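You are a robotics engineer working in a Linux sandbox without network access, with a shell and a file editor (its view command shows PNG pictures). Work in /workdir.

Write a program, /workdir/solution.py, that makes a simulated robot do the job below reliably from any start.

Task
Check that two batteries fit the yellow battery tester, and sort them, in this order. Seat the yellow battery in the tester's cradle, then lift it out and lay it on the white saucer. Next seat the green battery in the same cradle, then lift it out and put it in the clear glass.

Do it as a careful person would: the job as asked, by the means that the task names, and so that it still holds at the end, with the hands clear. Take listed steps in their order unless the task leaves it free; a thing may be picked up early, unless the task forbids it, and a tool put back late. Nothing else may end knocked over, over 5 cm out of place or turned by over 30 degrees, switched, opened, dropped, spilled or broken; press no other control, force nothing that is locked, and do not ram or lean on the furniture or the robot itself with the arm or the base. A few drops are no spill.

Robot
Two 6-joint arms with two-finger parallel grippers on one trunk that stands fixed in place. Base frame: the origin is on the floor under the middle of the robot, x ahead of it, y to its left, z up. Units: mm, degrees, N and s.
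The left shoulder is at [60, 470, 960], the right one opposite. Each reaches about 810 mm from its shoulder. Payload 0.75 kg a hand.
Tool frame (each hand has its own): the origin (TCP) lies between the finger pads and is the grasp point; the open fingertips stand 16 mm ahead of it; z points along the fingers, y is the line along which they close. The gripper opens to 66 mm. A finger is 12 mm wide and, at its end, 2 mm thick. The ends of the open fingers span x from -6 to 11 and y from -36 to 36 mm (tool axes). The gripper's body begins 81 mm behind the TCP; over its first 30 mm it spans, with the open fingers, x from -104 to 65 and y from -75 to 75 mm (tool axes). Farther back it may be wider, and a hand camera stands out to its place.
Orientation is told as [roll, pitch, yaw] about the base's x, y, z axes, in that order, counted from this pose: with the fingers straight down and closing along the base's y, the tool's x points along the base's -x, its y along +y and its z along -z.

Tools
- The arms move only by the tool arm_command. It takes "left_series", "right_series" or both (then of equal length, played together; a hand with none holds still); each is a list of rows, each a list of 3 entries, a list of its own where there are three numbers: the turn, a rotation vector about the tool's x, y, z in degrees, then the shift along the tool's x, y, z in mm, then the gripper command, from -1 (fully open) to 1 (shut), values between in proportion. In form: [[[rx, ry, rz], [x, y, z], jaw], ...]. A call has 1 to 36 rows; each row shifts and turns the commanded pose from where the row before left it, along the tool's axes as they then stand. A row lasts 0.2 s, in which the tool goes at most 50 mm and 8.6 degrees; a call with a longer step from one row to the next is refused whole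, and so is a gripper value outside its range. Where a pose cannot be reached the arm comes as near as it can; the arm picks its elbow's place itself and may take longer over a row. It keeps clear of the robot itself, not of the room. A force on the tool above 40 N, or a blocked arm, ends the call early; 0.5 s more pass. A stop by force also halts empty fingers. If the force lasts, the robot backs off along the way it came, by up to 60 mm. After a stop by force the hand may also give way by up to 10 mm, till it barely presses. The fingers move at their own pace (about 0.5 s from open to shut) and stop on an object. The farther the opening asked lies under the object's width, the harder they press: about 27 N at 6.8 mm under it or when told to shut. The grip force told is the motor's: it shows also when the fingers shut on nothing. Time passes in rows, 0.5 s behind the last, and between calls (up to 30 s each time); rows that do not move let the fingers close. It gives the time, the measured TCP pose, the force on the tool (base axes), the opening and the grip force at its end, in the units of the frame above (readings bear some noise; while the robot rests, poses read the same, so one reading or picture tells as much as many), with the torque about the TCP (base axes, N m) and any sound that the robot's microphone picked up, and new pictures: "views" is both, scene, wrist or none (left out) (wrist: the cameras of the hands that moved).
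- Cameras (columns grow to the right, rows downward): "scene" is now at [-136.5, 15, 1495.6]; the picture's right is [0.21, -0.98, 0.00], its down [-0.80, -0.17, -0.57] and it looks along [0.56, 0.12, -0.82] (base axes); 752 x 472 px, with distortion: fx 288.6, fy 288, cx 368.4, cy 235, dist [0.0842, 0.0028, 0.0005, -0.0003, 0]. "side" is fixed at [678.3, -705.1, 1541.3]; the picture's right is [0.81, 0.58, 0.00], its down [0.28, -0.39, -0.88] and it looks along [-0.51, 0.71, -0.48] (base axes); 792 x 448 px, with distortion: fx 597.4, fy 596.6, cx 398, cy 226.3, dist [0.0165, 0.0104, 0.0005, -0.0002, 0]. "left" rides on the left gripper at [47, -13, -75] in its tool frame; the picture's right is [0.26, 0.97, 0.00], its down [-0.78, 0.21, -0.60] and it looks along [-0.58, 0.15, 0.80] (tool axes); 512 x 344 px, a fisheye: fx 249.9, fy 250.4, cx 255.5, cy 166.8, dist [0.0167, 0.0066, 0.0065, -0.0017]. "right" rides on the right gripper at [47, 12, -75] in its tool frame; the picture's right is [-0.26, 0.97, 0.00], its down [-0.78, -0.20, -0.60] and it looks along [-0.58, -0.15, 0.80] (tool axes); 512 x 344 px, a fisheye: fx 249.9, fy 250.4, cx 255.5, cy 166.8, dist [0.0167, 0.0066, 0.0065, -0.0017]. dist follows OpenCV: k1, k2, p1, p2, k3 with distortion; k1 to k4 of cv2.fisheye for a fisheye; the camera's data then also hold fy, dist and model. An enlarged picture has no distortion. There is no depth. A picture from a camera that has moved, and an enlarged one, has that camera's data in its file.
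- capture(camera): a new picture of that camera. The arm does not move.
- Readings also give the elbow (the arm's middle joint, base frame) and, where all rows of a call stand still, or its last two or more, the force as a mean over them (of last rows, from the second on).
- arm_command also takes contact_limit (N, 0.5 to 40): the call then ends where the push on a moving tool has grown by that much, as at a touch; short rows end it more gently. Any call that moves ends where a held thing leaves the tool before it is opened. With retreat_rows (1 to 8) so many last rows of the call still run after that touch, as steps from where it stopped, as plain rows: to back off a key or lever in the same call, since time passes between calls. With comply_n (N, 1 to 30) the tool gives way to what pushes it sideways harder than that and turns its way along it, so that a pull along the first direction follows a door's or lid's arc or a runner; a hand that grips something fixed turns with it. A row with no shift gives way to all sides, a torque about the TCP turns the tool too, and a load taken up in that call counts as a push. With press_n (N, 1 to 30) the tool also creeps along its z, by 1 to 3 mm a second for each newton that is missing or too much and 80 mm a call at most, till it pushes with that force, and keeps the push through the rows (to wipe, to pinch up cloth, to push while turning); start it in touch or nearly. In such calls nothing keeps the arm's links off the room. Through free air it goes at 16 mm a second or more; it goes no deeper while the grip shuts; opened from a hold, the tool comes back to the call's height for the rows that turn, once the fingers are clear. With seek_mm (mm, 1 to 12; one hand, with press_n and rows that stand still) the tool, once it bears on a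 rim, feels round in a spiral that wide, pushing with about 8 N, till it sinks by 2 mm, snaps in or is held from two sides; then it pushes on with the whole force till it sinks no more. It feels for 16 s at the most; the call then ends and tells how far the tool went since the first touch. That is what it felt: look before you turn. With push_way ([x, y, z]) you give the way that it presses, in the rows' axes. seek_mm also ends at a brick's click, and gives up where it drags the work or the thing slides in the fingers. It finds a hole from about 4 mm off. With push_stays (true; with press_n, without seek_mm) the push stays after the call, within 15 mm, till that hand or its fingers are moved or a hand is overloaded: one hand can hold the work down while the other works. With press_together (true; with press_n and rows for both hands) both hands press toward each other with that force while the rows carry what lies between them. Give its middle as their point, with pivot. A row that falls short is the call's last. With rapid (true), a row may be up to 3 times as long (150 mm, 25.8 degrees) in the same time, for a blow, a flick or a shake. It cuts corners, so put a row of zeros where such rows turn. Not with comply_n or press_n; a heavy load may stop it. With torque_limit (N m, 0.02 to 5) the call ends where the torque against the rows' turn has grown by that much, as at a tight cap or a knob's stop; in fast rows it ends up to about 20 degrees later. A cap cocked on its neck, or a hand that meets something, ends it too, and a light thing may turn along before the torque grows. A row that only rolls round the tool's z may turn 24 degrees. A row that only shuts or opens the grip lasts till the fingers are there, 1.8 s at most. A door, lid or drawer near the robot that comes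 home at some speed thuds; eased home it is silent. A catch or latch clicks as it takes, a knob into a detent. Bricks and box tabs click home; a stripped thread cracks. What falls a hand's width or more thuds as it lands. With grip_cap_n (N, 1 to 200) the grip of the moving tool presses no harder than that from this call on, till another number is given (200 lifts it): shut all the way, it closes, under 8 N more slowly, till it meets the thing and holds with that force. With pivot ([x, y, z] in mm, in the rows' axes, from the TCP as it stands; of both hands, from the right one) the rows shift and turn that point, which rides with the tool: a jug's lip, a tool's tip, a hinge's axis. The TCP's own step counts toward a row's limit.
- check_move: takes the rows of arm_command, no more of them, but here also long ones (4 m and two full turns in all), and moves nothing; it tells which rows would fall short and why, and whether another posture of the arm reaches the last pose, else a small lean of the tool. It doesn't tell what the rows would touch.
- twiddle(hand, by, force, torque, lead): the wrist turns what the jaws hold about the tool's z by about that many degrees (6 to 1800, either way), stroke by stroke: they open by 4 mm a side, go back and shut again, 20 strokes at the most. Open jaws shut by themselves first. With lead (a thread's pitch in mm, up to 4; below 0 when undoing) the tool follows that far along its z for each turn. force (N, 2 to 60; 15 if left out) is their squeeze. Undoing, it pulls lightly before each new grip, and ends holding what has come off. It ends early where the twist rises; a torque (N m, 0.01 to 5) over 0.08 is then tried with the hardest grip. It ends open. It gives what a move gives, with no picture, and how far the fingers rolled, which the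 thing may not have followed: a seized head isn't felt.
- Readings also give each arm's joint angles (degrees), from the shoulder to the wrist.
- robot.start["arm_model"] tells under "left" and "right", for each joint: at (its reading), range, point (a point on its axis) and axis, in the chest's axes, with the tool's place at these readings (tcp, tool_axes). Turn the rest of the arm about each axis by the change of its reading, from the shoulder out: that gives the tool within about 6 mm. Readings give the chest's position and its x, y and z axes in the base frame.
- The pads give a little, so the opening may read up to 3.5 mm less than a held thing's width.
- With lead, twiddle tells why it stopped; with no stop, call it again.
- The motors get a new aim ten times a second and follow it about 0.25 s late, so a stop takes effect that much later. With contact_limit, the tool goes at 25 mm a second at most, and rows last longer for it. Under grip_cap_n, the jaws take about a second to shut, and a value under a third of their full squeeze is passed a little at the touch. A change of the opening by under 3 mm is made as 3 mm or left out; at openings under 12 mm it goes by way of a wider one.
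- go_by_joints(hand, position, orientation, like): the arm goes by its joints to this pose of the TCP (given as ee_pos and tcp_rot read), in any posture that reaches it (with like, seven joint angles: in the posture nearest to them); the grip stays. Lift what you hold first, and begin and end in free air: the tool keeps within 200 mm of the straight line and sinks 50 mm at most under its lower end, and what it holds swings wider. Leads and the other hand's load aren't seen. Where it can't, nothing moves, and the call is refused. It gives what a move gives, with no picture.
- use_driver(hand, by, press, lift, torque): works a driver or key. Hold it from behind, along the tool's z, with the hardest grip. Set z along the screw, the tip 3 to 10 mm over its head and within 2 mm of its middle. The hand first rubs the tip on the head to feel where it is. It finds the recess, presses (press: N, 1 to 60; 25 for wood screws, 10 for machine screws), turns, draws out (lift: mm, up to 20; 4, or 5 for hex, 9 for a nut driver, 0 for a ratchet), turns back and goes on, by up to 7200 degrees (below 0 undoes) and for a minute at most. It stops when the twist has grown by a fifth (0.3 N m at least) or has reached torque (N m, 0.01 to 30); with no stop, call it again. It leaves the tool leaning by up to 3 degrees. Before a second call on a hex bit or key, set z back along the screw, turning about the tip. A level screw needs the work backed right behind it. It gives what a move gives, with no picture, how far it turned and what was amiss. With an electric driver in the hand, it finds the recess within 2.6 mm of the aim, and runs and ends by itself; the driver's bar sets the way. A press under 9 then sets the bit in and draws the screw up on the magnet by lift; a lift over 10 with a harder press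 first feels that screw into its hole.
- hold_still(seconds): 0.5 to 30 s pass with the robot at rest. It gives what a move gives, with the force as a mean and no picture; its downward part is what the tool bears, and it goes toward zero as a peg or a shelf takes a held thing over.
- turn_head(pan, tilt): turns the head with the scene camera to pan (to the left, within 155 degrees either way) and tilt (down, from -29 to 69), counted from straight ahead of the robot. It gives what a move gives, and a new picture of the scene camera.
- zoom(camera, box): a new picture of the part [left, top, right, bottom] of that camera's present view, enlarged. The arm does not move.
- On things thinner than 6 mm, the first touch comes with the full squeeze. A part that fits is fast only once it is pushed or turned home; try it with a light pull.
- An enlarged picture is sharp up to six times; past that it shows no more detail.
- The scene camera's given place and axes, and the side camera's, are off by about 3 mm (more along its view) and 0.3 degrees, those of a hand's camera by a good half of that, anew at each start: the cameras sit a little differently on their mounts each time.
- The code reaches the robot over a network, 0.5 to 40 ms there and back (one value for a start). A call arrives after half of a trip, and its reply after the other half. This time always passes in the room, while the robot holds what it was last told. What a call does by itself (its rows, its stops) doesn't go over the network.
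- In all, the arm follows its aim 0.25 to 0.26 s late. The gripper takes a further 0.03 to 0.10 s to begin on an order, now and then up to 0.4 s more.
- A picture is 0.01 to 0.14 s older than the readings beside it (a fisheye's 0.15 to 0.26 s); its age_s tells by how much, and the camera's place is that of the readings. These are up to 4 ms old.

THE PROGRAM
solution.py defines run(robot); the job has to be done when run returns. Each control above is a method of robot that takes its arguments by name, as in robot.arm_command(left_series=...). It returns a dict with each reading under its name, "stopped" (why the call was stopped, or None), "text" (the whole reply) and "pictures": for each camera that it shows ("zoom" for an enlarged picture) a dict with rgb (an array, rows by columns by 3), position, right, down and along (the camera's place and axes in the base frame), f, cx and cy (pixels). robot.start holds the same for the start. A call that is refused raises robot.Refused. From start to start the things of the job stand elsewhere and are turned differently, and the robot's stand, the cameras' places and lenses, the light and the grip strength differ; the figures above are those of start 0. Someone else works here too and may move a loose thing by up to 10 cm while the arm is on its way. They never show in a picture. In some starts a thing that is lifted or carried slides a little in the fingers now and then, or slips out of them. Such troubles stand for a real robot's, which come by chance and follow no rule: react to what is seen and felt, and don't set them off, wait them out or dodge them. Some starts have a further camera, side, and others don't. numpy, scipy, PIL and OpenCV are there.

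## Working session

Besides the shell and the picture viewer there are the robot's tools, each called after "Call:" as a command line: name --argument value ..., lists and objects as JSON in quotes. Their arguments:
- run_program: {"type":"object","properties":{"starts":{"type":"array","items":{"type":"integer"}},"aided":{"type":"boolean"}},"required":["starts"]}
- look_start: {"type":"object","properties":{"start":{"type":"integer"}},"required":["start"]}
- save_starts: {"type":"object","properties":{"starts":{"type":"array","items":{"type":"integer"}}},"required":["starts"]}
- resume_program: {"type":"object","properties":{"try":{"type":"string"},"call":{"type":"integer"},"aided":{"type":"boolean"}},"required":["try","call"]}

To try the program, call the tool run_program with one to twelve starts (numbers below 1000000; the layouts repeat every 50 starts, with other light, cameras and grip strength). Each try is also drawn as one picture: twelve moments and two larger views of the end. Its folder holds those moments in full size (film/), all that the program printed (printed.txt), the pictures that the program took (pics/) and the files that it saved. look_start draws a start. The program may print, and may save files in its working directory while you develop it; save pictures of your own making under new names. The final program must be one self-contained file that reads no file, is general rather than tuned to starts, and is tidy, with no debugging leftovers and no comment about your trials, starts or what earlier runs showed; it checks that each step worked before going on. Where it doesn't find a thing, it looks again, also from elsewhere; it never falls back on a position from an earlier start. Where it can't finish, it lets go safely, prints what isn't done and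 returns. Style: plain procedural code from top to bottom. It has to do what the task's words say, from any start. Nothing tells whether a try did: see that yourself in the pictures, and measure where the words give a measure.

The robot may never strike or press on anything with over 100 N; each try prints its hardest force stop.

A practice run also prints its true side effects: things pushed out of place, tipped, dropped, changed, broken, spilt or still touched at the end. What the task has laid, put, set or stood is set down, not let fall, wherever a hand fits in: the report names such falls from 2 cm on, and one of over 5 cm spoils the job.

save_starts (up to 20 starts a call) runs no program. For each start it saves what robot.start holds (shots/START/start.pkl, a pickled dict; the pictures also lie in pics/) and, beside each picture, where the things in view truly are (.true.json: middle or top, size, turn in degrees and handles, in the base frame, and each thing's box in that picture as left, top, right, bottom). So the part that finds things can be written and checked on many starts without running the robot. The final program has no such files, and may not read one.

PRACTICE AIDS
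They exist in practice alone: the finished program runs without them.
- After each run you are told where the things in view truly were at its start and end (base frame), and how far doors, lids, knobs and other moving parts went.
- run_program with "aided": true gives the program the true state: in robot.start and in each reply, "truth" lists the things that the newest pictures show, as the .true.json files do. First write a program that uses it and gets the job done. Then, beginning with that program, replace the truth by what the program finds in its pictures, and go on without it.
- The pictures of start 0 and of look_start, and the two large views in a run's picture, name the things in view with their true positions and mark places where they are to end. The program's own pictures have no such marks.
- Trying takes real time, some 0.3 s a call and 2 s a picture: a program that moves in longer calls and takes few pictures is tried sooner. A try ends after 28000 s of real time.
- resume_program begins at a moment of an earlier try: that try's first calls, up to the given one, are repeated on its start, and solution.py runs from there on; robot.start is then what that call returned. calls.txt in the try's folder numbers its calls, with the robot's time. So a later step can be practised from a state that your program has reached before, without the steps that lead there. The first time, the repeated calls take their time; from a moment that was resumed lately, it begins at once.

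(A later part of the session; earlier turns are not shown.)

Call:
run_program --starts '[1,2,3,4,5,6,7,8,9,10]'

```text
start 1: the program ran to its end; ended at 42 s after 34 calls; force stops 0; side effects: cell is still touched; picture: runs/011_start1/film.png
truly, at the start (base frame, mm): rechargeable battery middle [262.0, 15.0, 887.0], turned -124.0 degrees; battery tester cradle top [352.0, 200.0, 898.0], turned 0.0 degrees; saucer middle [423.0, 34.0, 889.0], turned 87.0 degrees; rechargeable battery middle [369.0, 308.0, 887.0], turned 111.0 degrees; water glass middle [257.0, 322.0, 926.0], turned 12.0 degrees; battery test button middle [392.0, 200.0, 900.0], slid to -0.0 (shut 0.0, open 2.0); encoder enter key middle [404.0, 493.0, 917.0], slid to -0.0 (shut 0.0, open 2.0); battery tester middle [390.0, 200.0, 893.0], turned -90.0 degrees; encoder nine key middle [427.0, 493.0, 917.0], slid to -0.0 (shut 0.0, open 2.0); returned key card middle [278.0, 510.0, 880.0], turned -98.0 degrees; encoder zero key middle [404.0, 518.0, 917.0], slid to -0.0 (shut 0.0, open 2.0); encoder six key middle [450.0, 493.0, 917.0], slid to -0.0 (shut 0.0, open 2.0); encoder eight key middle [427.0, 518.0, 917.0], slid to -0.0 (shut 0.0, open 2.0); encoder clear key middle [404.0, 543.0, 917.0], slid to -0.0 (shut 0.0, open 2.0); encoder five key middle [450.0, 518.0, 917.0], slid to -0.0 (shut 0.0, open 2.0); encoder three key middle [473.0, 493.0, 917.0], slid to -0.0 (shut 0.0, open 2.0)
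truly, at the end (base frame, mm): rechargeable battery middle [354.0, 194.0, 914.0], turned -91.0 degrees; battery tester cradle top [352.0, 200.0, 898.0], turned 0.0 degrees; saucer middle [423.0, 34.0, 889.0], turned 87.0 degrees; rechargeable battery middle [369.0, 308.0, 887.0], turned 111.0 degrees; water glass middle [257.0, 322.0, 926.0], turned 12.0 degrees; battery test button middle [392.0, 200.0, 900.0], slid to -0.0 (shut 0.0, open 2.0); battery tester middle [390.0, 200.0, 893.0], turned -90.0 degrees; rubber stamp middle [578.0, 80.0, 914.0], turned -90.0 degrees; stationery drawer middle [358.0, 70.0, 701.0], slid to 0.0 (shut 0.0, open 296.0); encoder enter key middle [404.0, 493.0, 917.0], slid to -0.0 (shut 0.0, open 2.0); encoder nine key middle [427.0, 493.0, 917.0], slid to -0.0 (shut 0.0, open 2.0); encoder six key middle [450.0, 493.0, 917.0], slid to -0.0 (shut 0.0, open 2.0); battery charger switch middle [631.0, 350.0, 935.0], turned to -8.0 degrees (shut -8.0, open 8.0); ink pad middle [568.0, -50.0, 885.0], turned -90.0 degrees; encoder three key middle [473.0, 493.0, 917.0], slid to -0.0 (shut 0.0, open 2.0); returned key card middle [278.0, 510.0, 880.0], turned -98.0 degrees
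truly, parts that move: battery test button slides from 0 (shut) to 2 (open) mm: -0 at the start, -0 to -0 on the way, -0 at the end; encoder enter key slides from 0 (shut) to 2 (open) mm: -0 at the start, -0 to -0 on the way, -0 at the end; encoder nine key slides from 0 (shut) to 2 (open) mm: -0 at the start, -0 to -0 on the way, -0 at the end; encoder zero key slides from 0 (shut) to 2 (open) mm: -0 at the start, -0 to -0 on the way, -0 at the end; encoder six key slides from 0 (shut) to 2 (open) mm: -0 at the start, -0 to -0 on the way, -0 at the end; encoder eight key slides from 0 (shut) to 2 (open) mm: -0 at the start, -0 to -0 on the way, -0 at the end; encoder clear key slides from 0 (shut) to 2 (open) mm: -0 at the start, -0 to -0 on the way, -0 at the end; encoder five key slides from 0 (shut) to 2 (open) mm: -0 at the start, -0 to -0 on the way, -0 at the end
Traceback (most recent call last):
RuntimeError: the yellow battery does not go down into the cradle

start 2: the program ran to its end; ended at 59 s after 48 calls; force stops 0; side effects: none; picture: runs/011_start2/film.png
truly, at the start (base frame, mm): rechargeable battery middle [243.0, 9.0, 887.0], turned -54.0 degrees; battery tester cradle top [352.0, 150.0, 898.0], turned 0.0 degrees; saucer middle [319.0, -141.0, 889.0], turned 174.0 degrees; rechargeable battery middle [241.0, 183.0, 887.0], turned -92.0 degrees; water glass middle [406.0, 290.0, 926.0], turned -38.0 degrees; encoder enter key middle [404.0, 443.0, 917.0], slid to -0.0 (shut 0.0, open 2.0); battery test button middle [392.0, 150.0, 900.0], slid to -0.0 (shut 0.0, open 2.0); encoder nine key middle [427.0, 443.0, 917.0], slid to -0.0 (shut 0.0, open 2.0); battery tester middle [390.0, 150.0, 893.0], turned -90.0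 degrees; encoder zero key middle [404.0, 468.0, 917.0], slid to -0.0 (shut 0.0, open 2.0); encoder six key middle [450.0, 443.0, 917.0], slid to -0.0 (shut 0.0, open 2.0); returned key card middle [278.0, 460.0, 880.0], turned -98.0 degrees; encoder eight key middle [427.0, 468.0, 917.0], slid to -0.0 (shut 0.0, open 2.0); encoder clear key middle [404.0, 493.0, 917.0], slid to -0.0 (shut 0.0, open 2.0); encoder three key middle [473.0, 443.0, 917.0], slid to -0.0 (shut 0.0, open 2.0); encoder five key middle [450.0, 468.0, 917.0], slid to -0.0 (shut 0.0, open 2.0)
truly, at the end (base frame, mm): rechargeable battery middle [351.0, 148.0, 905.0], turned -90.0 degrees; battery tester cradle top [354.0, 150.0, 898.0], turned 0.0 degrees; saucer middle [319.0, -141.0, 889.0], turned 174.0 degrees; rechargeable battery middle [241.0, 183.0, 887.0], turned -92.0 degrees; water glass middle [406.0, 290.0, 926.0], turned -38.0 degrees; battery test button middle [394.0, 150.0, 900.0], slid to -0.0 (shut 0.0, open 2.0); battery tester middle [392.0, 150.0, 893.0], turned -90.0 degrees; rubber stamp middle [578.0, 30.0, 914.0], turned -90.0 degrees; stationery drawer middle [358.0, 20.0, 701.0], slid to 0.0 (shut 0.0, open 296.0); encoder enter key middle [404.0, 443.0, 917.0], slid to -0.0 (shut 0.0, open 2.0); encoder nine key middle [427.0, 443.0, 917.0], slid to -0.0 (shut 0.0, open 2.0); encoder six key middle [450.0, 443.0, 917.0], slid to -0.0 (shut 0.0, open 2.0); battery charger switch middle [631.0, 300.0, 935.0], turned to -8.0 degrees (shut -8.0, open 8.0); encoder three key middle [473.0, 443.0, 917.0], slid to -0.0 (shut 0.0, open 2.0); encoder zero key middle [404.0, 468.0, 917.0], slid to -0.0 (shut 0.0, open 2.0); returned key card middle [278.0, 460.0, 880.0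], turned -98.0 degrees
truly, parts that move: encoder enter key slides from 0 (shut) to 2 (open) mm: -0 at the start, -0 to -0 on the way, -0 at the end; battery test button slides from 0 (shut) to 2 (open) mm: -0 at the start, -0 to -0 on the way, -0 at the end; encoder nine key slides from 0 (shut) to 2 (open) mm: -0 at the start, -0 to -0 on the way, -0 at the end; encoder zero key slides from 0 (shut) to 2 (open) mm: -0 at the start, -0 to -0 on the way, -0 at the end; encoder six key slides from 0 (shut) to 2 (open) mm: -0 at the start, -0 to -0 on the way, -0 at the end; encoder eight key slides from 0 (shut) to 2 (open) mm: -0 at the start, -0 to -0 on the way, -0 at the end; encoder clear key slides from 0 (shut) to 2 (open) mm: -0 at the start, -0 to -0 on the way, -0 at the end; encoder three key slides from 0 (shut) to 2 (open) mm: -0 at the start, -0 to -0 on the way, -0 at the end
Traceback (most recent call last):
RuntimeError: the yellow battery slipped out of the fingers

start 3: the program ran to its end; ended at 149 s after 102 calls; force stops 0; side effects: none; picture: runs/011_start3/film.png
truly, at the start (base frame, mm): rechargeable battery middle [259.0, 34.0, 887.0], turned -150.0 degrees; battery tester cradle top [352.0, 150.0, 898.0], turned 0.0 degrees; saucer middle [410.0, -90.0, 889.0], turned 178.0 degrees; rechargeable battery middle [252.0, 135.0, 887.0], turned -179.0 degrees; water glass middle [332.0, 335.0, 926.0], turned 92.0 degrees; battery test button middle [392.0, 150.0, 900.0], slid to -0.0 (shut 0.0, open 2.0); battery tester middle [390.0, 150.0, 893.0], turned -90.0 degrees; encoder enter key middle [404.0, 443.0, 917.0], slid to -0.0 (shut 0.0, open 2.0); encoder nine key middle [427.0, 443.0, 917.0],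 slid to -0.0 (shut 0.0, open 2.0); encoder zero key middle [404.0, 468.0, 917.0], slid to -0.0 (shut 0.0, open 2.0); encoder six key middle [450.0, 443.0, 917.0], slid to -0.0 (shut 0.0, open 2.0); encoder eight key middle [427.0, 468.0, 917.0], slid to -0.0 (shut 0.0, open 2.0); encoder three key middle [473.0, 443.0, 917.0], slid to -0.0 (shut 0.0, open 2.0); returned key card middle [278.0, 460.0, 880.0], turned -98.0 degrees; encoder five key middle [450.0, 468.0, 917.0], slid to -0.0 (shut 0.0, open 2.0); encoder clear key middle [404.0, 493.0, 917.0], slid to -0.0 (shut 0.0, open 2.0)
truly, at the end (base frame, mm): rechargeable battery middle [398.0, -81.0, 892.0], turned -150.0 degrees; battery tester cradle top [354.0, 149.0, 898.0], turned 0.0 degrees; saucer middle [409.0, -89.0, 889.0], turned 178.0 degrees; rechargeable battery middle [334.0, 332.0, 901.0], turned -143.0 degrees; water glass middle [332.0, 335.0, 926.0], turned 92.0 degrees; encoder enter key middle [404.0, 443.0, 917.0], slid to -0.0 (shut 0.0, open 2.0); encoder nine key middle [427.0, 443.0, 917.0], slid to -0.0 (shut 0.0, open 2.0); encoder zero key middle [404.0, 468.0, 917.0], slid to -0.0 (shut 0.0, open 2.0); encoder eight key middle [427.0, 468.0, 917.0], slid to -0.0 (shut 0.0, open 2.0); encoder six key middle [450.0, 443.0, 917.0], slid to -0.0 (shut 0.0, open 2.0); encoder clear key middle [404.0, 493.0, 917.0], slid to -0.0 (shut 0.0, open 2.0); returned key card middle [278.0, 460.0, 880.0], turned -98.0 degrees; encoder five key middle [450.0, 468.0, 917.0], slid to -0.0 (shut 0.0, open 2.0); encoder seven key middle [427.0, 493.0, 917.0], slid to -0.0 (shut 0.0, open 2.0); encoder three key middle [473.0, 443.0, 917.0], slid to -0.0 (shut 0.0, open 2.0); encoder four key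 middle [450.0, 493.0, 917.0], slid to -0.0 (shut 0.0, open 2.0)
truly, parts that move: battery test button slides from 0 (shut) to 2 (open) mm: -0 at the start, -0 to -0 on the way, -0 at the end; encoder enter key slides from 0 (shut) to 2 (open) mm: -0 at the start, -0 to -0 on the way, -0 at the end; encoder nine key slides from 0 (shut) to 2 (open) mm: -0 at the start, -0 to -0 on the way, -0 at the end; encoder zero key slides from 0 (shut) to 2 (open) mm: -0 at the start, -0 to -0 on the way, -0 at the end; encoder six key slides from 0 (shut) to 2 (open) mm: -0 at the start, -0 to -0 on the way, -0 at the end; encoder eight key slides from 0 (shut) to 2 (open) mm: -0 at the start, -0 to -0 on the way, -0 at the end; encoder three key slides from 0 (shut) to 2 (open) mm: -0 at the start, -0 to -0 on the way, -0 at the end; encoder five key slides from 0 (shut) to 2 (open) mm: -0 at the start, -0 to -0 on the way, -0 at the end

start 4: the program ran to its end; ended at 113 s after 80 calls; force stops 0; side effects: tester was pushed out of place; tester is still touched; picture: runs/011_start4/film.png
truly, at the start (base frame, mm): rechargeable battery middle [236.0, 226.0, 887.0], turned -41.0 degrees; battery tester cradle top [352.0, 200.0, 898.0], turned 0.0 degrees; saucer middle [295.0, -62.0, 889.0], turned 136.0 degrees; rechargeable battery middle [293.0, 266.0, 887.0], turned 59.0 degrees; water glass middle [319.0, 375.0, 926.0], turned 28.0 degrees; battery test button middle [392.0, 200.0, 900.0], slid to -0.0 (shut 0.0, open 2.0); encoder enter key middle [404.0, 493.0, 917.0], slid to -0.0 (shut 0.0, open 2.0); battery tester middle [390.0, 200.0, 893.0], turned -90.0 degrees; encoder nine key middle [427.0, 493.0, 917.0], slid to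 -0.0 (shut 0.0, open 2.0); returned key card middle [278.0, 510.0, 880.0], turned -98.0 degrees; encoder zero key middle [404.0, 518.0, 917.0], slid to -0.0 (shut 0.0, open 2.0); encoder six key middle [450.0, 493.0, 917.0], slid to -0.0 (shut 0.0, open 2.0); encoder eight key middle [427.0, 518.0, 917.0], slid to -0.0 (shut 0.0, open 2.0); encoder clear key middle [404.0, 543.0, 917.0], slid to -0.0 (shut 0.0, open 2.0); encoder five key middle [450.0, 518.0, 917.0], slid to -0.0 (shut 0.0, open 2.0); encoder three key middle [473.0, 493.0, 917.0], slid to -0.0 (shut 0.0, open 2.0)
truly, at the end (base frame, mm): rechargeable battery middle [293.0, -63.0, 892.0], turned -160.0 degrees; battery tester cradle top [359.0, 183.0, 938.0], turned -2.0 degrees; saucer middle [295.0, -62.0, 889.0], turned 136.0 degrees; rechargeable battery middle [359.0, 178.0, 943.0], turned 90.0 degrees; water glass middle [319.0, 375.0, 926.0], turned 28.0 degrees; battery test button middle [399.0, 182.0, 941.0], slid to -0.0 (shut 0.0, open 2.0); battery tester middle [397.0, 184.0, 934.0], turned -91.0 degrees; rubber stamp middle [578.0, 80.0, 914.0], turned -90.0 degrees; stationery drawer middle [358.0, 70.0, 701.0], slid to 0.0 (shut 0.0, open 296.0); ink pad middle [568.0, -50.0, 885.0], turned -90.0 degrees; battery charger switch middle [631.0, 350.0, 935.0], turned to -8.0 degrees (shut -8.0, open 8.0); encoder enter key middle [404.0, 493.0, 917.0], slid to -0.0 (shut 0.0, open 2.0); encoder nine key middle [427.0, 493.0, 917.0], slid to -0.0 (shut 0.0, open 2.0); encoder six key middle [450.0, 493.0, 917.0], slid to -0.0 (shut 0.0, open 2.0); encoder three key middle [473.0, 493.0, 917.0], slid to -0.0 (shut 0.0, open 2.0); encoder zero key middle [404.0, 518.0, 917.0], slid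 to -0.0 (shut 0.0, open 2.0)
truly, parts that move: battery test button slides from 0 (shut) to 2 (open) mm: -0 at the start, -0 to -0 on the way, -0 at the end; encoder enter key slides from 0 (shut) to 2 (open) mm: -0 at the start, -0 to -0 on the way, -0 at the end; encoder nine key slides from 0 (shut) to 2 (open) mm: -0 at the start, -0 to -0 on the way, -0 at the end; encoder zero key slides from 0 (shut) to 2 (open) mm: -0 at the start, -0 to -0 on the way, -0 at the end; encoder six key slides from 0 (shut) to 2 (open) mm: -0 at the start, -0 to -0 on the way, -0 at the end; encoder eight key slides from 0 (shut) to 2 (open) mm: -0 at the start, -0 to -0 on the way, -0 at the end; encoder clear key slides from 0 (shut) to 2 (open) mm: -0 at the start, -0 to -0 on the way, -0 at the end; encoder five key slides from 0 (shut) to 2 (open) mm: -0 at the start, -0 to -0 on the way, -0 at the end
Traceback (most recent call last):
RuntimeError: the tester is no longer where it was seen

start 5: the program ran to its end; ended at 146 s after 98 calls; force stops 0; side effects: none; picture: runs/011_start5/film.png
truly, at the start (base frame, mm): rechargeable battery middle [420.0, 82.0, 887.0], turned 22.0 degrees; battery tester cradle top [352.0, 200.0, 898.0], turned 0.0 degrees; saucer middle [404.0, -67.0, 889.0], turned -54.0 degrees; rechargeable battery middle [254.0, 341.0, 887.0], turned -57.0 degrees; water glass middle [385.0, 349.0, 926.0], turned 117.0 degrees; encoder enter key middle [404.0, 493.0, 917.0], slid to -0.0 (shut 0.0, open 2.0); encoder zero key middle [404.0, 518.0, 917.0], slid to -0.0 (shut 0.0, open 2.0); encoder nine key middle [427.0, 493.0, 917.0], slid to -0.0 (shut 0.0, open 2.0); encoder clear key middle [404.0, 543.0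, 917.0], slid to -0.0 (shut 0.0, open 2.0); encoder eight key middle [427.0, 518.0, 917.0], slid to -0.0 (shut 0.0, open 2.0); encoder six key middle [450.0, 493.0, 917.0], slid to -0.0 (shut 0.0, open 2.0); returned key card middle [278.0, 510.0, 880.0], turned -98.0 degrees; encoder seven key middle [427.0, 543.0, 917.0], slid to -0.0 (shut 0.0, open 2.0); encoder five key middle [450.0, 518.0, 917.0], slid to -0.0 (shut 0.0, open 2.0); encoder three key middle [473.0, 493.0, 917.0], slid to -0.0 (shut 0.0, open 2.0); encoder four key middle [450.0, 543.0, 917.0], slid to -0.0 (shut 0.0, open 2.0)
truly, at the end (base frame, mm): rechargeable battery middle [404.0, -66.0, 892.0], turned 30.0 degrees; battery tester cradle top [362.0, 199.0, 898.0], turned 1.0 degrees; saucer middle [404.0, -67.0, 889.0], turned -54.0 degrees; rechargeable battery middle [385.0, 350.0, 906.0], turned -45.0 degrees; water glass middle [386.0, 349.0, 926.0], turned 118.0 degrees; encoder enter key middle [404.0, 493.0, 917.0], slid to -0.0 (shut 0.0, open 2.0); encoder nine key middle [427.0, 493.0, 917.0], slid to -0.0 (shut 0.0, open 2.0); encoder zero key middle [404.0, 518.0, 917.0], slid to -0.0 (shut 0.0, open 2.0); encoder six key middle [450.0, 493.0, 917.0], slid to -0.0 (shut 0.0, open 2.0); battery test button middle [402.0, 200.0, 900.0], slid to -0.0 (shut 0.0, open 2.0); encoder eight key middle [427.0, 518.0, 917.0], slid to -0.0 (shut 0.0, open 2.0); returned key card middle [278.0, 510.0, 880.0], turned -98.0 degrees; encoder clear key middle [404.0, 543.0, 917.0], slid to -0.0 (shut 0.0, open 2.0); encoder three key middle [473.0, 493.0, 917.0], slid to -0.0 (shut 0.0, open 2.0); battery tester middle [400.0, 200.0, 893.0], turned -89.0 degrees; encoder five key middle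 [450.0, 518.0, 917.0], slid to -0.0 (shut 0.0, open 2.0)
truly, parts that move: encoder enter key slides from 0 (shut) to 2 (open) mm: -0 at the start, -0 to -0 on the way, -0 at the end; encoder zero key slides from 0 (shut) to 2 (open) mm: -0 at the start, -0 to -0 on the way, -0 at the end; encoder nine key slides from 0 (shut) to 2 (open) mm: -0 at the start, -0 to -0 on the way, -0 at the end; encoder clear key slides from 0 (shut) to 2 (open) mm: -0 at the start, -0 to -0 on the way, -0 at the end; encoder eight key slides from 0 (shut) to 2 (open) mm: -0 at the start, -0 to -0 on the way, -0 at the end; encoder six key slides from 0 (shut) to 2 (open) mm: -0 at the start, -0 to -0 on the way, -0 at the end; encoder seven key slides from 0 (shut) to 2 (open) mm: -0 at the start, -0 to -0 on the way, -0 at the end; encoder five key slides from 0 (shut) to 2 (open) mm: -0 at the start, -0 to -0 on the way, -0 at the end

start 6: the program ran to its end; ended at 17 s after 20 calls; force stops 0; side effects: none; picture: runs/011_start6/film.png
truly, at the start (base frame, mm): rechargeable battery middle [349.0, 71.0, 887.0], turned 98.0 degrees; battery tester cradle top [402.0, 150.0, 898.0], turned 0.0 degrees; saucer middle [406.0, -123.0, 889.0], turned 130.0 degrees; rechargeable battery middle [321.0, 349.0, 887.0], turned 96.0 degrees; water glass middle [491.0, 314.0, 926.0], turned 64.0 degrees; returned key card middle [328.0, 460.0, 880.0], turned -98.0 degrees; encoder enter key middle [454.0, 443.0, 917.0], slid to -0.0 (shut 0.0, open 2.0); encoder zero key middle [454.0, 468.0, 917.0], slid to -0.0 (shut 0.0, open 2.0); encoder nine key middle [477.0, 443.0, 917.0], slid to -0.0 (shut 0.0, open 2.0); encoder clear key middle [454.0, 493.0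, 917.0], slid to -0.0 (shut 0.0, open 2.0); encoder eight key middle [477.0, 468.0, 917.0], slid to -0.0 (shut 0.0, open 2.0); battery test button middle [442.0, 150.0, 900.0], slid to -0.0 (shut 0.0, open 2.0); encoder six key middle [500.0, 443.0, 917.0], slid to -0.0 (shut 0.0, open 2.0); battery tester middle [440.0, 150.0, 893.0], turned -90.0 degrees; encoder seven key middle [477.0, 493.0, 917.0], slid to -0.0 (shut 0.0, open 2.0); encoder five key middle [500.0, 468.0, 917.0], slid to -0.0 (shut 0.0, open 2.0)
truly, at the end (base frame, mm): rechargeable battery middle [349.0, 71.0, 887.0], turned 98.0 degrees; battery tester cradle top [402.0, 150.0, 898.0], turned 0.0 degrees; saucer middle [406.0, -123.0, 889.0], turned 130.0 degrees; rechargeable battery middle [321.0, 349.0, 887.0], turned 96.0 degrees; water glass middle [491.0, 314.0, 926.0], turned 64.0 degrees; encoder clear key middle [454.0, 493.0, 917.0], slid to -0.0 (shut 0.0, open 2.0); encoder zero key middle [454.0, 468.0, 917.0], slid to -0.0 (shut 0.0, open 2.0); encoder enter key middle [454.0, 443.0, 917.0], slid to -0.0 (shut 0.0, open 2.0); returned key card middle [328.0, 460.0, 880.0], turned -98.0 degrees; encoder seven key middle [477.0, 493.0, 917.0], slid to -0.0 (shut 0.0, open 2.0); encoder eight key middle [477.0, 468.0, 917.0], slid to -0.0 (shut 0.0, open 2.0); encoder nine key middle [477.0, 443.0, 917.0], slid to -0.0 (shut 0.0, open 2.0); blank key card middle [338.0, 570.0, 880.0], turned -85.0 degrees; encoder four key middle [500.0, 493.0, 917.0], slid to -0.0 (shut 0.0, open 2.0); encoder five key middle [500.0, 468.0, 917.0], slid to -0.0 (shut 0.0, open 2.0); encoder six key middle [500.0, 443.0, 917.0], slid to -0.0 (shut 0.0, open 2.0)
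truly, parts that move: encoder enter key slides from 0 (shut) to 2 (open) mm: -0 at the start, -0 to -0 on the way, -0 at the end; encoder zero key slides from 0 (shut) to 2 (open) mm: -0 at the start, -0 to -0 on the way, -0 at the end; encoder nine key slides from 0 (shut) to 2 (open) mm: -0 at the start, -0 to -0 on the way, -0 at the end; encoder clear key slides from 0 (shut) to 2 (open) mm: -0 at the start, -0 to -0 on the way, -0 at the end; encoder eight key slides from 0 (shut) to 2 (open) mm: -0 at the start, -0 to -0 on the way, -0 at the end; battery test button slides from 0 (shut) to 2 (open) mm: -0 at the start, -0 to -0 on the way, -0 at the end; encoder six key slides from 0 (shut) to 2 (open) mm: -0 at the start, -0 to -0 on the way, -0 at the end; encoder seven key slides from 0 (shut) to 2 (open) mm: -0 at the start, -0 to -0 on the way, -0 at the end
Traceback (most recent call last):
RuntimeError: the glass is not to be seen

start 7: the program ran to its end; ended at 15 s after 17 calls; force stops 0; side effects: none; picture: runs/011_start7/film.png
truly, at the start (base frame, mm): rechargeable battery middle [226.0, 105.0, 887.0], turned -68.0 degrees; battery tester cradle top [352.0, 150.0, 898.0], turned 0.0 degrees; saucer middle [371.0, -110.0, 889.0], turned 86.0 degrees; rechargeable battery middle [424.0, 251.0, 887.0], turned 118.0 degrees; water glass middle [278.0, 344.0, 926.0], turned -103.0 degrees; encoder enter key middle [404.0, 443.0, 917.0], slid to -0.0 (shut 0.0, open 2.0); returned key card middle [278.0, 460.0, 880.0], turned -98.0 degrees; encoder zero key middle [404.0, 468.0, 917.0], slid to -0.0 (shut 0.0, open 2.0); encoder nine key middle [427.0, 443.0, 917.0], slid to -0.0 (shut 0.0, open 2.0); encoder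 eight key middle [427.0, 468.0, 917.0], slid to -0.0 (shut 0.0, open 2.0); encoder clear key middle [404.0, 493.0, 917.0], slid to -0.0 (shut 0.0, open 2.0); encoder six key middle [450.0, 443.0, 917.0], slid to -0.0 (shut 0.0, open 2.0); encoder seven key middle [427.0, 493.0, 917.0], slid to -0.0 (shut 0.0, open 2.0); encoder five key middle [450.0, 468.0, 917.0], slid to -0.0 (shut 0.0, open 2.0); encoder three key middle [473.0, 443.0, 917.0], slid to -0.0 (shut 0.0, open 2.0); battery test button middle [392.0, 150.0, 900.0], slid to -0.0 (shut 0.0, open 2.0)
truly, at the end (base frame, mm): rechargeable battery middle [226.0, 105.0, 887.0], turned -68.0 degrees; battery tester cradle top [352.0, 150.0, 898.0], turned 0.0 degrees; saucer middle [371.0, -110.0, 889.0], turned 86.0 degrees; rechargeable battery middle [424.0, 251.0, 887.0], turned 118.0 degrees; water glass middle [278.0, 344.0, 926.0], turned -103.0 degrees; battery test button middle [392.0, 150.0, 900.0], slid to -0.0 (shut 0.0, open 2.0); battery tester middle [390.0, 150.0, 893.0], turned -90.0 degrees; rubber stamp middle [578.0, 30.0, 914.0], turned -90.0 degrees; battery charger switch middle [631.0, 300.0, 935.0], turned to -8.0 degrees (shut -8.0, open 8.0); ink pad middle [568.0, -100.0, 885.0], turned -90.0 degrees; encoder enter key middle [404.0, 443.0, 917.0], slid to -0.0 (shut 0.0, open 2.0); encoder nine key middle [427.0, 443.0, 917.0], slid to -0.0 (shut 0.0, open 2.0); encoder six key middle [450.0, 443.0, 917.0], slid to -0.0 (shut 0.0, open 2.0); stationery drawer middle [358.0, 20.0, 701.0], slid to 0.0 (shut 0.0, open 296.0); encoder three key middle [473.0, 443.0, 917.0], slid to -0.0 (shut 0.0, open 2.0); encoder zero key middle [404.0, 468.0, 917.0], slid to -0.0 (shut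 0.0, open 2.0)
truly, parts that move: encoder enter key slides from 0 (shut) to 2 (open) mm: -0 at the start, -0 to -0 on the way, -0 at the end; encoder zero key slides from 0 (shut) to 2 (open) mm: -0 at the start, -0 to -0 on the way, -0 at the end; encoder nine key slides from 0 (shut) to 2 (open) mm: -0 at the start, -0 to -0 on the way, -0 at the end; encoder eight key slides from 0 (shut) to 2 (open) mm: -0 at the start, -0 to -0 on the way, -0 at the end; encoder clear key slides from 0 (shut) to 2 (open) mm: -0 at the start, -0 to -0 on the way, -0 at the end; encoder six key slides from 0 (shut) to 2 (open) mm: -0 at the start, -0 to -0 on the way, -0 at the end; encoder seven key slides from 0 (shut) to 2 (open) mm: -0 at the start, -0 to -0 on the way, -0 at the end; encoder five key slides from 0 (shut) to 2 (open) mm: -0 at the start, -0 to -0 on the way, -0 at the end
Traceback (most recent call last):
RuntimeError: the yellow battery is out of reach

start 8: the program ran to its end; ended at 14 s after 17 calls; force stops 0; side effects: none; picture: runs/011_start8/film.png
truly, at the start (base frame, mm): rechargeable battery middle [294.0, 224.0, 887.0], turned 125.0 degrees; battery tester cradle top [352.0, 200.0, 898.0], turned 0.0 degrees; saucer middle [409.0, 15.0, 889.0], turned -173.0 degrees; rechargeable battery middle [233.0, 211.0, 887.0], turned -72.0 degrees; water glass middle [366.0, 314.0, 926.0], turned 19.0 degrees; battery test button middle [392.0, 200.0, 900.0], slid to -0.0 (shut 0.0, open 2.0); battery tester middle [390.0, 200.0, 893.0], turned -90.0 degrees; encoder enter key middle [404.0, 493.0, 917.0], slid to -0.0 (shut 0.0, open 2.0); encoder nine key middle [427.0, 493.0, 917.0], slid to -0.0 (shut 0.0, open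 2.0); returned key card middle [278.0, 510.0, 880.0], turned -98.0 degrees; encoder zero key middle [404.0, 518.0, 917.0], slid to -0.0 (shut 0.0, open 2.0); encoder six key middle [450.0, 493.0, 917.0], slid to -0.0 (shut 0.0, open 2.0); encoder eight key middle [427.0, 518.0, 917.0], slid to -0.0 (shut 0.0, open 2.0); encoder clear key middle [404.0, 543.0, 917.0], slid to -0.0 (shut 0.0, open 2.0); encoder three key middle [473.0, 493.0, 917.0], slid to -0.0 (shut 0.0, open 2.0); encoder five key middle [450.0, 518.0, 917.0], slid to -0.0 (shut 0.0, open 2.0)
truly, at the end (base frame, mm): rechargeable battery middle [294.0, 224.0, 887.0], turned 125.0 degrees; battery tester cradle top [352.0, 200.0, 898.0], turned 0.0 degrees; saucer middle [409.0, 15.0, 889.0], turned -173.0 degrees; rechargeable battery middle [233.0, 211.0, 887.0], turned -72.0 degrees; water glass middle [366.0, 314.0, 926.0], turned 19.0 degrees; battery test button middle [392.0, 200.0, 900.0], slid to -0.0 (shut 0.0, open 2.0); battery tester middle [390.0, 200.0, 893.0], turned -90.0 degrees; rubber stamp middle [578.0, 80.0, 914.0], turned -90.0 degrees; battery charger switch middle [631.0, 350.0, 935.0], turned to -8.0 degrees (shut -8.0, open 8.0); ink pad middle [568.0, -50.0, 885.0], turned -90.0 degrees; encoder enter key middle [404.0, 493.0, 917.0], slid to -0.0 (shut 0.0, open 2.0); encoder nine key middle [427.0, 493.0, 917.0], slid to -0.0 (shut 0.0, open 2.0); encoder six key middle [450.0, 493.0, 917.0], slid to -0.0 (shut 0.0, open 2.0); stationery drawer middle [358.0, 70.0, 701.0], slid to 0.0 (shut 0.0, open 296.0); encoder three key middle [473.0, 493.0, 917.0], slid to -0.0 (shut 0.0, open 2.0); encoder zero key middle [404.0, 518.0, 917.0], slid to -0.0 (shut 0.0,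 open 2.0)
truly, parts that move: battery test button slides from 0 (shut) to 2 (open) mm: -0 at the start, -0 to -0 on the way, -0 at the end; encoder enter key slides from 0 (shut) to 2 (open) mm: -0 at the start, -0 to -0 on the way, -0 at the end; encoder nine key slides from 0 (shut) to 2 (open) mm: -0 at the start, -0 to -0 on the way, -0 at the end; encoder zero key slides from 0 (shut) to 2 (open) mm: -0 at the start, -0 to -0 on the way, -0 at the end; encoder six key slides from 0 (shut) to 2 (open) mm: -0 at the start, -0 to -0 on the way, -0 at the end; encoder eight key slides from 0 (shut) to 2 (open) mm: -0 at the start, -0 to -0 on the way, -0 at the end; encoder clear key slides from 0 (shut) to 2 (open) mm: -0 at the start, -0 to -0 on the way, -0 at the end; encoder three key slides from 0 (shut) to 2 (open) mm: -0 at the start, -0 to -0 on the way, -0 at the end
Traceback (most recent call last):
RuntimeError: the yellow battery is out of reach

start 9: the program ran to its end; ended at 22 s after 19 calls; force stops 0; side effects: none; picture: runs/011_start9/film.png
truly, at the start (base frame, mm): rechargeable battery middle [227.0, 25.0, 887.0], turned -94.0 degrees; battery tester cradle top [352.0, 100.0, 898.0], turned 0.0 degrees; saucer middle [435.0, -126.0, 889.0], turned 101.0 degrees; rechargeable battery middle [250.0, 169.0, 887.0], turned -48.0 degrees; water glass middle [439.0, 233.0, 926.0], turned -32.0 degrees; battery test button middle [392.0, 100.0, 900.0], slid to -0.0 (shut 0.0, open 2.0); battery tester middle [390.0, 100.0, 893.0], turned -90.0 degrees; encoder enter key middle [404.0, 393.0, 917.0], slid to -0.0 (shut 0.0, open 2.0); encoder nine key middle [427.0, 393.0, 917.0], slid to -0.0 (shut 0.0, open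 2.0); encoder zero key middle [404.0, 418.0, 917.0], slid to -0.0 (shut 0.0, open 2.0); returned key card middle [278.0, 410.0, 880.0], turned -98.0 degrees; encoder six key middle [450.0, 393.0, 917.0], slid to -0.0 (shut 0.0, open 2.0); encoder eight key middle [427.0, 418.0, 917.0], slid to -0.0 (shut 0.0, open 2.0); encoder three key middle [473.0, 393.0, 917.0], slid to -0.0 (shut 0.0, open 2.0); encoder clear key middle [404.0, 443.0, 917.0], slid to -0.0 (shut 0.0, open 2.0); encoder five key middle [450.0, 418.0, 917.0], slid to -0.0 (shut 0.0, open 2.0)
truly, at the end (base frame, mm): rechargeable battery middle [227.0, 25.0, 887.0], turned -94.0 degrees; battery tester cradle top [352.0, 100.0, 898.0], turned 0.0 degrees; saucer middle [435.0, -126.0, 889.0], turned 101.0 degrees; rechargeable battery middle [250.0, 169.0, 887.0], turned -48.0 degrees; water glass middle [439.0, 233.0, 926.0], turned -32.0 degrees; encoder clear key middle [404.0, 443.0, 917.0], slid to -0.0 (shut 0.0, open 2.0); encoder zero key middle [404.0, 418.0, 917.0], slid to -0.0 (shut 0.0, open 2.0); encoder seven key middle [427.0, 443.0, 917.0], slid to -0.0 (shut 0.0, open 2.0); encoder eight key middle [427.0, 418.0, 917.0], slid to -0.0 (shut 0.0, open 2.0); encoder enter key middle [404.0, 393.0, 917.0], slid to -0.0 (shut 0.0, open 2.0); encoder four key middle [450.0, 443.0, 917.0], slid to -0.0 (shut 0.0, open 2.0); encoder nine key middle [427.0, 393.0, 917.0], slid to -0.0 (shut 0.0, open 2.0); encoder five key middle [450.0, 418.0, 917.0], slid to -0.0 (shut 0.0, open 2.0); blank key card middle [288.0, 520.0, 880.0], turned -85.0 degrees; encoder one key middle [473.0, 443.0, 917.0], slid to -0.0 (shut 0.0, open 2.0); encoder six key middle [450.0, 393.0, 917.0], slid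 to -0.0 (shut 0.0, open 2.0)
truly, parts that move: battery test button slides from 0 (shut) to 2 (open) mm: -0 at the start, -0 to -0 on the way, -0 at the end; encoder enter key slides from 0 (shut) to 2 (open) mm: -0 at the start, -0 to -0 on the way, -0 at the end; encoder nine key slides from 0 (shut) to 2 (open) mm: -0 at the start, -0 to -0 on the way, -0 at the end; encoder zero key slides from 0 (shut) to 2 (open) mm: -0 at the start, -0 to -0 on the way, -0 at the end; encoder six key slides from 0 (shut) to 2 (open) mm: -0 at the start, -0 to -0 on the way, -0 at the end; encoder eight key slides from 0 (shut) to 2 (open) mm: -0 at the start, -0 to -0 on the way, -0 at the end; encoder three key slides from 0 (shut) to 2 (open) mm: -0 at the start, -0 to -0 on the way, -0 at the end; encoder clear key slides from 0 (shut) to 2 (open) mm: -0 at the start, -0 to -0 on the way, -0 at the end
Traceback (most recent call last):
RuntimeError: the glass is not to be seen

start 10: the program ran to its end; ended at 155 s after 105 calls; force stops 0; side effects: none; picture: runs/011_start10/film.png
truly, at the start (base frame, mm): rechargeable battery middle [244.0, 238.0, 887.0], turned -22.0 degrees; battery tester cradle top [352.0, 200.0, 898.0], turned 0.0 degrees; saucer middle [403.0, -84.0, 889.0], turned 98.0 degrees; rechargeable battery middle [375.0, 319.0, 887.0], turned 28.0 degrees; water glass middle [254.0, 352.0, 926.0], turned 149.0 degrees; battery test button middle [392.0, 200.0, 900.0], slid to -0.0 (shut 0.0, open 2.0); battery tester middle [390.0, 200.0, 893.0], turned -90.0 degrees; encoder enter key middle [404.0, 493.0, 917.0], slid to -0.0 (shut 0.0, open 2.0); encoder nine key middle [427.0, 493.0, 917.0], slid to -0.0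 (shut 0.0, open 2.0); encoder zero key middle [404.0, 518.0, 917.0], slid to -0.0 (shut 0.0, open 2.0); returned key card middle [278.0, 510.0, 880.0], turned -98.0 degrees; encoder six key middle [450.0, 493.0, 917.0], slid to -0.0 (shut 0.0, open 2.0); encoder eight key middle [427.0, 518.0, 917.0], slid to -0.0 (shut 0.0, open 2.0); encoder clear key middle [404.0, 543.0, 917.0], slid to -0.0 (shut 0.0, open 2.0); encoder three key middle [473.0, 493.0, 917.0], slid to -0.0 (shut 0.0, open 2.0); encoder five key middle [450.0, 518.0, 917.0], slid to -0.0 (shut 0.0, open 2.0)
truly, at the end (base frame, mm): rechargeable battery middle [406.0, -87.0, 892.0], turned -149.0 degrees; battery tester cradle top [357.0, 200.0, 898.0], turned 0.0 degrees; saucer middle [403.0, -84.0, 889.0], turned 98.0 degrees; rechargeable battery middle [255.0, 352.0, 896.0], turned 107.0 degrees; water glass middle [254.0, 352.0, 926.0], turned 149.0 degrees; encoder enter key middle [404.0, 493.0, 917.0], slid to -0.0 (shut 0.0, open 2.0); encoder nine key middle [427.0, 493.0, 917.0], slid to -0.0 (shut 0.0, open 2.0); encoder zero key middle [404.0, 518.0, 917.0], slid to -0.0 (shut 0.0, open 2.0); encoder six key middle [450.0, 493.0, 917.0], slid to -0.0 (shut 0.0, open 2.0); battery test button middle [397.0, 200.0, 900.0], slid to -0.0 (shut 0.0, open 2.0); encoder eight key middle [427.0, 518.0, 917.0], slid to -0.0 (shut 0.0, open 2.0); returned key card middle [278.0, 510.0, 880.0], turned -98.0 degrees; battery tester middle [395.0, 200.0, 893.0], turned -90.0 degrees; encoder clear key middle [404.0, 543.0, 917.0], slid to -0.0 (shut 0.0, open 2.0); encoder three key middle [473.0, 493.0, 917.0], slid to -0.0 (shut 0.0, open 2.0); encoder five key middle [450.0, 518.0, 917.0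], slid to -0.0 (shut 0.0, open 2.0)
truly, parts that move: battery test button slides from 0 (shut) to 2 (open) mm: -0 at the start, -0 to -0 on the way, -0 at the end; encoder enter key slides from 0 (shut) to 2 (open) mm: -0 at the start, -0 to -0 on the way, -0 at the end; encoder nine key slides from 0 (shut) to 2 (open) mm: -0 at the start, -0 to -0 on the way, -0 at the end; encoder zero key slides from 0 (shut) to 2 (open) mm: -0 at the start, -0 to -0 on the way, -0 at the end; encoder six key slides from 0 (shut) to 2 (open) mm: -0 at the start, -0 to -0 on the way, -0 at the end; encoder eight key slides from 0 (shut) to 2 (open) mm: -0 at the start, -0 to -0 on the way, -0 at the end; encoder clear key slides from 0 (shut) to 2 (open) mm: -0 at the start, -0 to -0 on the way, -0 at the end; encoder three key slides from 0 (shut) to 2 (open) mm: -0 at the start, -0 to -0 on the way, -0 at the end
```

```bash
cd /workdir && cat > sh.sh <<'EOF'
#!/bin/bash
# sh.sh RUN N : last N lines of the log
grep -v "fingers ok" runs/$1/log.txt | sed '/^Traceback/,$d' | sed 's/ err .*//; s/  */ /g' | grep -v "${3:-^ J }" | tail -n $2 | cut -c1-200
EOF
chmod +x sh.sh; echo S1; ./sh.sh 011_start1 17; echo S2; ./sh.sh 011_start2 26 xxx; echo S4; ./sh.sh 011_start4 22
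```

```text
S1
 M14 left yellow battery ok share 0.78 chi 1 d [-0.3 -0.2 -0.8 0.1 -0.2 -0.4] at [264.1 16.4 886.9]
 go [264. 16.3 886. ] miss [-0.2 0.3 2.2] tilt [ 0.2 0.1 -0.1] F 20 c23
 gap 0 -> 12.5 F 32.9
 go [263.3 15.8 921.9] miss [ 1.1 -1.4 2.5] tilt [-2. -1.2 -0.1] F 8 c25
 M15 left yellow battery ok share 1.00 chi 1 d [-1.1 0.1 1. 0. -0.1 0.2] at [3.7 0. 9.5]
>> seat ['left', 'yellow battery'] call 26
 choose left 2.2 (array([ -0., 1., -100.]), array([ 43. , 13.6, 100.1, -0.5, 66.7, -46.9]))
>> travel ['left'] call 26
 M16 left yellow battery FAIL share 0.37 chi 6 d [-0.4 0.8 0.4 0. 0.5 0.9] at [3.7 0. 9.5]
 M17 left tester ok share 0.99 chi 1 d [-0.2 0. 0.5 -0.2 -0.2 0.1] at [354.1 200.7 898.1]
 M18 left yellow battery FAIL share 0.48 chi 133 d [23.9 4.4 -6.2 -0.1 14.7 -3.3] at [3.7 0. 9.5]
 go [354. 200.5 915.5] miss [ 0.7 -0.2 1.8] tilt [-0.4 -0.5 -0.1] F 7 c30
 M19 left yellow battery ok share 0.54 chi 16 d [ 4.6 -1.6 2.1 0. -6.5 -2.2] at [ 8.1 -1. 11.8]
 M20 left tester ok share 0.98 chi 0 d [-0.2 0.1 0.1 -0. -0.1 0.1] at [353.9 200.7 898.1]
 go [354.8 196.2 913.6] miss [-1.1 0.6 1.4] tilt [-4.4 -4.4 -0. ] F 8 c32
 go [354.8 196.2 912.3] miss [-0.7 0.6 -0.2] tilt [-4.8 -3.9 -0. ] F 5 c33
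 go [354.8 196.2 907.9] miss [-1. 1. -3.3] tilt [-4.6 -4.1 -0.1] F 8 c34
S2
>> let_go ['left', 'yellow battery', 23.0] call 34
 RELEASE mid [360.3 144.3 908.5] low 901.5 axis [ 1. 100. 0.] toolz [ -1. 2. -100.]
 gap 23.0 -> 22.6 F 0.0
 J want [ 0.01 -4.48 0. -0.01 0.55 -0.03] off [ 0.03 -0.06 0.09 0.05 0.23 0.03] lag [ 0.1 -1.88 0.21 0.17 -0.1 0.15] el 88 gap 22.6
 go [361.1 143.7 942.5] miss [ 0.7 -0.1 0.2] tilt [-2.5 -2.7 -0. ] F 10 c36
 M22 left tester ok share 0.97 chi 1 d [ 0.1 -0.3 -0.3 -0. -0.2 -0. ] at [359.8 143.7 898.1]
 M23 left yellow battery ok share 0.65 chi 4 d [ 3.6 -0.7 2.4 0. 2.3 -2.1] at [360.6 146. 910.3]
 M24 scene tester ok share 0.67 chi 8 d [ 0.9 2.1 -1.7 0.3 -0.2 0.6] at [359.3 143. 898.1]
 M25 scene yellow battery FAIL share 0.47 chi 38 d [-2.9 4.5 -1.8 -0. 1.9 -0.9] at [360.8 146.7 910.1]
>> pick ['left', 'yellow battery', 0] call 38
 choose left 0.0 (array([ 0., 0., -100.]), array([ 47.7, 21. , 88.6, -0. , 70.5, -43.4]))
 gap 23.0 -> 22.6 F 0.0
>> travel ['left'] call 39
 J want [-0.15 -1.28 1.09 0.5 -1.47 -0.81] off [ 0.06 -0.08 0.22 0.18 -0.35 0.17] lag [-0.07 -1.8 0.43 0.13 -0.15 -0.17] el 90 gap 22.6
 M27 left tester ok share 0.96 chi 1 d [ 0. -0.2 -0.5 -0. -0.1 -0.1] at [359.8 143.6 898.1]
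 J want [-0.03 3.59 0. -0.21 -0.28 -0.19] off [-0.03 0.05 -0.08 -0.3 -0.01 0.3 ] lag [ 0.14 0.35 0.16 0.23 -0.15 -0.13] el 90 gap 22.6
 go [359.8 143.5 918.9] miss [-1.4 -0.4 0.1] tilt [-1.2 -0.9 -0.2] F 6 c42
 M29 left tester ok share 0.92 chi 1 d [ 0.3 0.1 0.2 -0.1 -0.2 0.1] at [359.9 143.7 898.1]
 J want [ 0.02 0.01 0. 0.28 0.1 -0.25] off [ 0. 0.05 -0.09 0.09 0.56 -0.13] lag [ 0.05 -0.8 0.17 0.34 -0.31 -0.04] el 89 gap 22.6
 go [359.9 143.6 918.7] miss [ 1.2 -0.8 0. ] tilt [-0.5 -0.6 0.1] F 3 c44
 J want [-0. 0.01 0. -0.09 -0.44 0.13] off [ 0.04 -0.04 0.1 0.08 -0.19 -0.1 ] lag [ 0.04 -0.71 -0.02 0.25 -0.52 0.08] el 90 gap 22.6
 go [359.9 143.6 918.7] miss [0.1 0.7 0.2] tilt [-0.9 -1.1 0.1] F 9 c45
 J want [-0.04 1.88 0. -0.08 -0.31 0.1 ] off [ 0.02 -0.39 -0.13 0.02 -0.13 -0.07] lag [ 0.09 0.74 0.21 0.3 -0.39 0.08] el 89 gap 22.6
 go [359.9 143.6 903.9] miss [-0.9 1.3 -3.7] tilt [-0.3 -0.3 0.1] F 12 c46
 gap 0 -> 12.5 F 28.1
 !! call 48 58.9 stopped in row 10 (left hand): the held thing left the tool; the commanded pose is now the measured one ['stopped in row 10 (left hand): the held thing left the tool; the commanded po
S4
 choose left 0.5 (array([ -1., 22., -98.]), array([ 47.1, 18.8, 92.8, -8.5, 78.1, -39. ]))
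>> travel ['left'] call 67
 M41 left green battery ok share 1.00 chi 1 d [-0. -0.3 0.6 -0. -0.3 -0.2] at [ 3.1 -0.1 12.6]
 M42 left tester ok share 1.00 chi 2 d [ 4.2 -0.3 0. 0. -0. -0. ] at [356.7 202.7 898. ]
 go [356.8 202.9 918.6] miss [-0.9 -1.1 -0.3] tilt [-1.5 -1.6 0. ] F 8 c70
 M43 left green battery ok share 0.97 chi 1 d [-0. -0.1 0.4 0. -1.1 0.2] at [ 3.1 -0.1 12.8]
 M44 left tester ok share 1.05 chi 1 d [-0.2 0. -0.2 -0. -0.1 -0. ] at [356.5 202.8 898. ]
 go [356.6 203. 919. ] miss [-0.4 0.4 -0.4] tilt [-2. -2.3 -0.1] F 9 c72
 go [356.6 203. 908.4] miss [-0.5 1.3 2.5] tilt [-1.5 -1. -0.1] F 12 c73
>> let_go ['left', 'green battery', 23.0] call 73
 RELEASE mid [357. 201.5 905. ] low 897.6 axis [ -1. 100. -2.] toolz [ 2. 22. -97.]
 gap 23.0 -> 15.3 F 0.0
 go [357.1 201.6 940.9] miss [ 1.8 -0.2 -0.5] tilt [-2.7 -2.6 0.3] F 13 c75
 M45 left tester FAIL share 0.32 chi 6 d [-0.4 4.7 0.1 -0.2 0.1 -0.4] at [356.5 202.8 898. ]
 M46 left green battery FAIL share 0.43 chi 3 d [-1. -3.7 0.6 -0. -0. 2.8] at [357. 201.5 905. ]
 M47 scene tester FAIL share 0.27 chi 13 d [ 1.6 7.5 0.1 -0. -0. -0.2] at [356.5 202.8 898. ]
 M48 scene green battery FAIL share 0.00 chi 0 d [-0. 0. 0. -0. 0. -0.] at [357. 201.5 905. ]
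>> pick ['left', 'green battery', 35] call 77
 choose left 0.0 (array([ -1., 57., -82.]), array([ 53.9, 34.9, 72.9, -19.9, 101.3, -34.3]))
 gap 23.0 -> 15.3 F 0.0
>> travel ['left'] call 78
 M50 left tester FAIL share 0.12 chi 16 d [-6. 6.1 -1.4 0.3 0.3 -0.8] at [356.6 202.8 898. ]
```

```bash
cd /workdir && for s in 6 7 8 9; do echo S$s; ./sh.sh 011_start$s 40 | grep " M"; done
```

```text
S6
 M0 scene tester ok share 0.83 chi 2 d [-8.2 -1.9 5.7 -0. -0.2 0.1] at [405.5 151.8 898. ]
 M1 scene saucer ok share 1.00 chi 1 d [ 4.9 -1.5 -5.4 0. -0.4 -0. ] at [ 407.3 -120.8 880. ]
 M2 scene glass FAIL share 0.42 chi 0 d [ 1.3 0.8 -1.7 -0.2 0.1 -0. ] at [494. 316. 880.]
 M3 scene tester ok share 0.84 chi 1 d [-2.5 -0.7 5.6 0. -0.2 -0. ] at [404.6 151.6 898. ]
 M4 scene glass FAIL share 0.40 chi 0 d [ 2.1 1.8 -2.4 -0.2 0.1 0. ] at [493. 315. 880.]
 M5 scene tester ok share 0.79 chi 1 d [-1.1 0.5 4.6 0.2 -0.3 -0. ] at [404.1 151.6 898. ]
 M6 scene tester ok share 0.92 chi 2 d [-2.5 -1.7 6.7 -0.2 -0.1 -0. ] at [403.9 151.4 898. ]
 M7 scene glass FAIL share 0.40 chi 0 d [ 2.6 1.3 -2.8 -0.2 0.2 -0. ] at [492. 315. 880.]
S7
 M0 scene tester ok share 0.78 chi 0 d [ 0.6 0.9 -3. -0. 0.1 -0.2] at [351.4 148.7 898. ]
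 M1 scene saucer ok share 1.00 chi 1 d [ 4. -1.8 -4.8 -0.1 -0.2 -0. ] at [ 367.2 -111. 880. ]
 M2 scene glass ok share 0.88 chi 1 d [ 3.8 2.7 -3.3 0.5 -0.5 0.1] at [278.1 343.9 880. ]
 M3 scene yellow battery ok share 0.68 chi 18 d [39.8 -0. 1.1 -0. -0.1 -1.9] at [ 568.3 -271. 886.9]
 M4 scene green battery ok share 1.00 chi 1 d [ 0.1 5.8 5.1 -0. -0.6 -1.4] at [427.4 247.9 886.9]
 M7 left tester ok share 0.95 chi 5 d [-5. 8.3 0.8 0.1 1.7 -4.4] at [355.8 148.4 898. ]
 M9 left tester ok share 0.93 chi 1 d [-0.2 -0.3 -0.1 -0.4 0. -0. ] at [355.5 148.8 898. ]
 M10 scene yellow battery ok share 0.62 chi 1 d [4.8 0.1 3.5 0.1 0.2 0.1] at [ 567.3 -268.8 886.9]
S8
 M0 scene tester ok share 0.94 chi 2 d [-6.2 -0.6 4.7 -0.3 0.2 -0.3] at [349.4 193.3 898. ]
 M1 scene saucer ok share 1.00 chi 2 d [ 6.3 -0.6 -6.5 0. -0.3 -0. ] at [402.7 8.3 880. ]
 M2 scene glass ok share 0.73 chi 3 d [ 5.5 2.8 -3.3 0.6 -1.3 0.1] at [364.9 307.8 880. ]
 M3 scene yellow battery ok share 0.53 chi 3 d [19.2 2.2 3.8 0.1 -0. 1.4] at [ 584.4 -239. 886.9]
 M4 scene green battery ok share 0.83 chi 0 d [-0.3 1.5 1.5 -0. 0.2 -2.2] at [230.7 204.8 886.9]
 M7 left tester ok share 0.97 chi 8 d [-2.1 15.9 2.6 0.6 2.8 -2.3] at [352.7 193.3 898. ]
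 M9 left tester ok share 0.94 chi 2 d [-0.9 0.1 0. -0.1 0.2 -0. ] at [352.8 193.1 898. ]
 M10 scene yellow battery ok share 0.52 chi 1 d [ 6.1 0. 4.8 0.1 0.1 -0. ] at [ 585.1 -238.5 886.9]
S9
 M0 scene tester ok share 0.90 chi 0 d [-3.7 -0.9 2. 0.1 -0.1 0. ] at [350.2 97.7 898. ]
 M1 scene saucer ok share 1.00 chi 0 d [ 2.4 -1.4 -1.7 -0.1 -0.1 -0. ] at [ 430.7 -128.8 880. ]
 M2 scene tester ok share 0.89 chi 0 d [-0.7 0. 2.1 0.1 -0.1 -0. ] at [349.7 97.7 898. ]
 M3 scene tester ok share 0.90 chi 1 d [-1.4 -1.4 4.2 0. 0.1 -0. ] at [349.9 97.4 898. ]
 M4 scene glass FAIL share 0.31 chi 2 d [ 3.2 -0.7 -0.8 0.2 -1.1 -0. ] at [436. 232. 880.]
 M5 scene tester ok share 0.86 chi 1 d [ 0.8 2.7 0.1 0.1 -0.3 -0.1] at [349.6 97.9 898. ]
```

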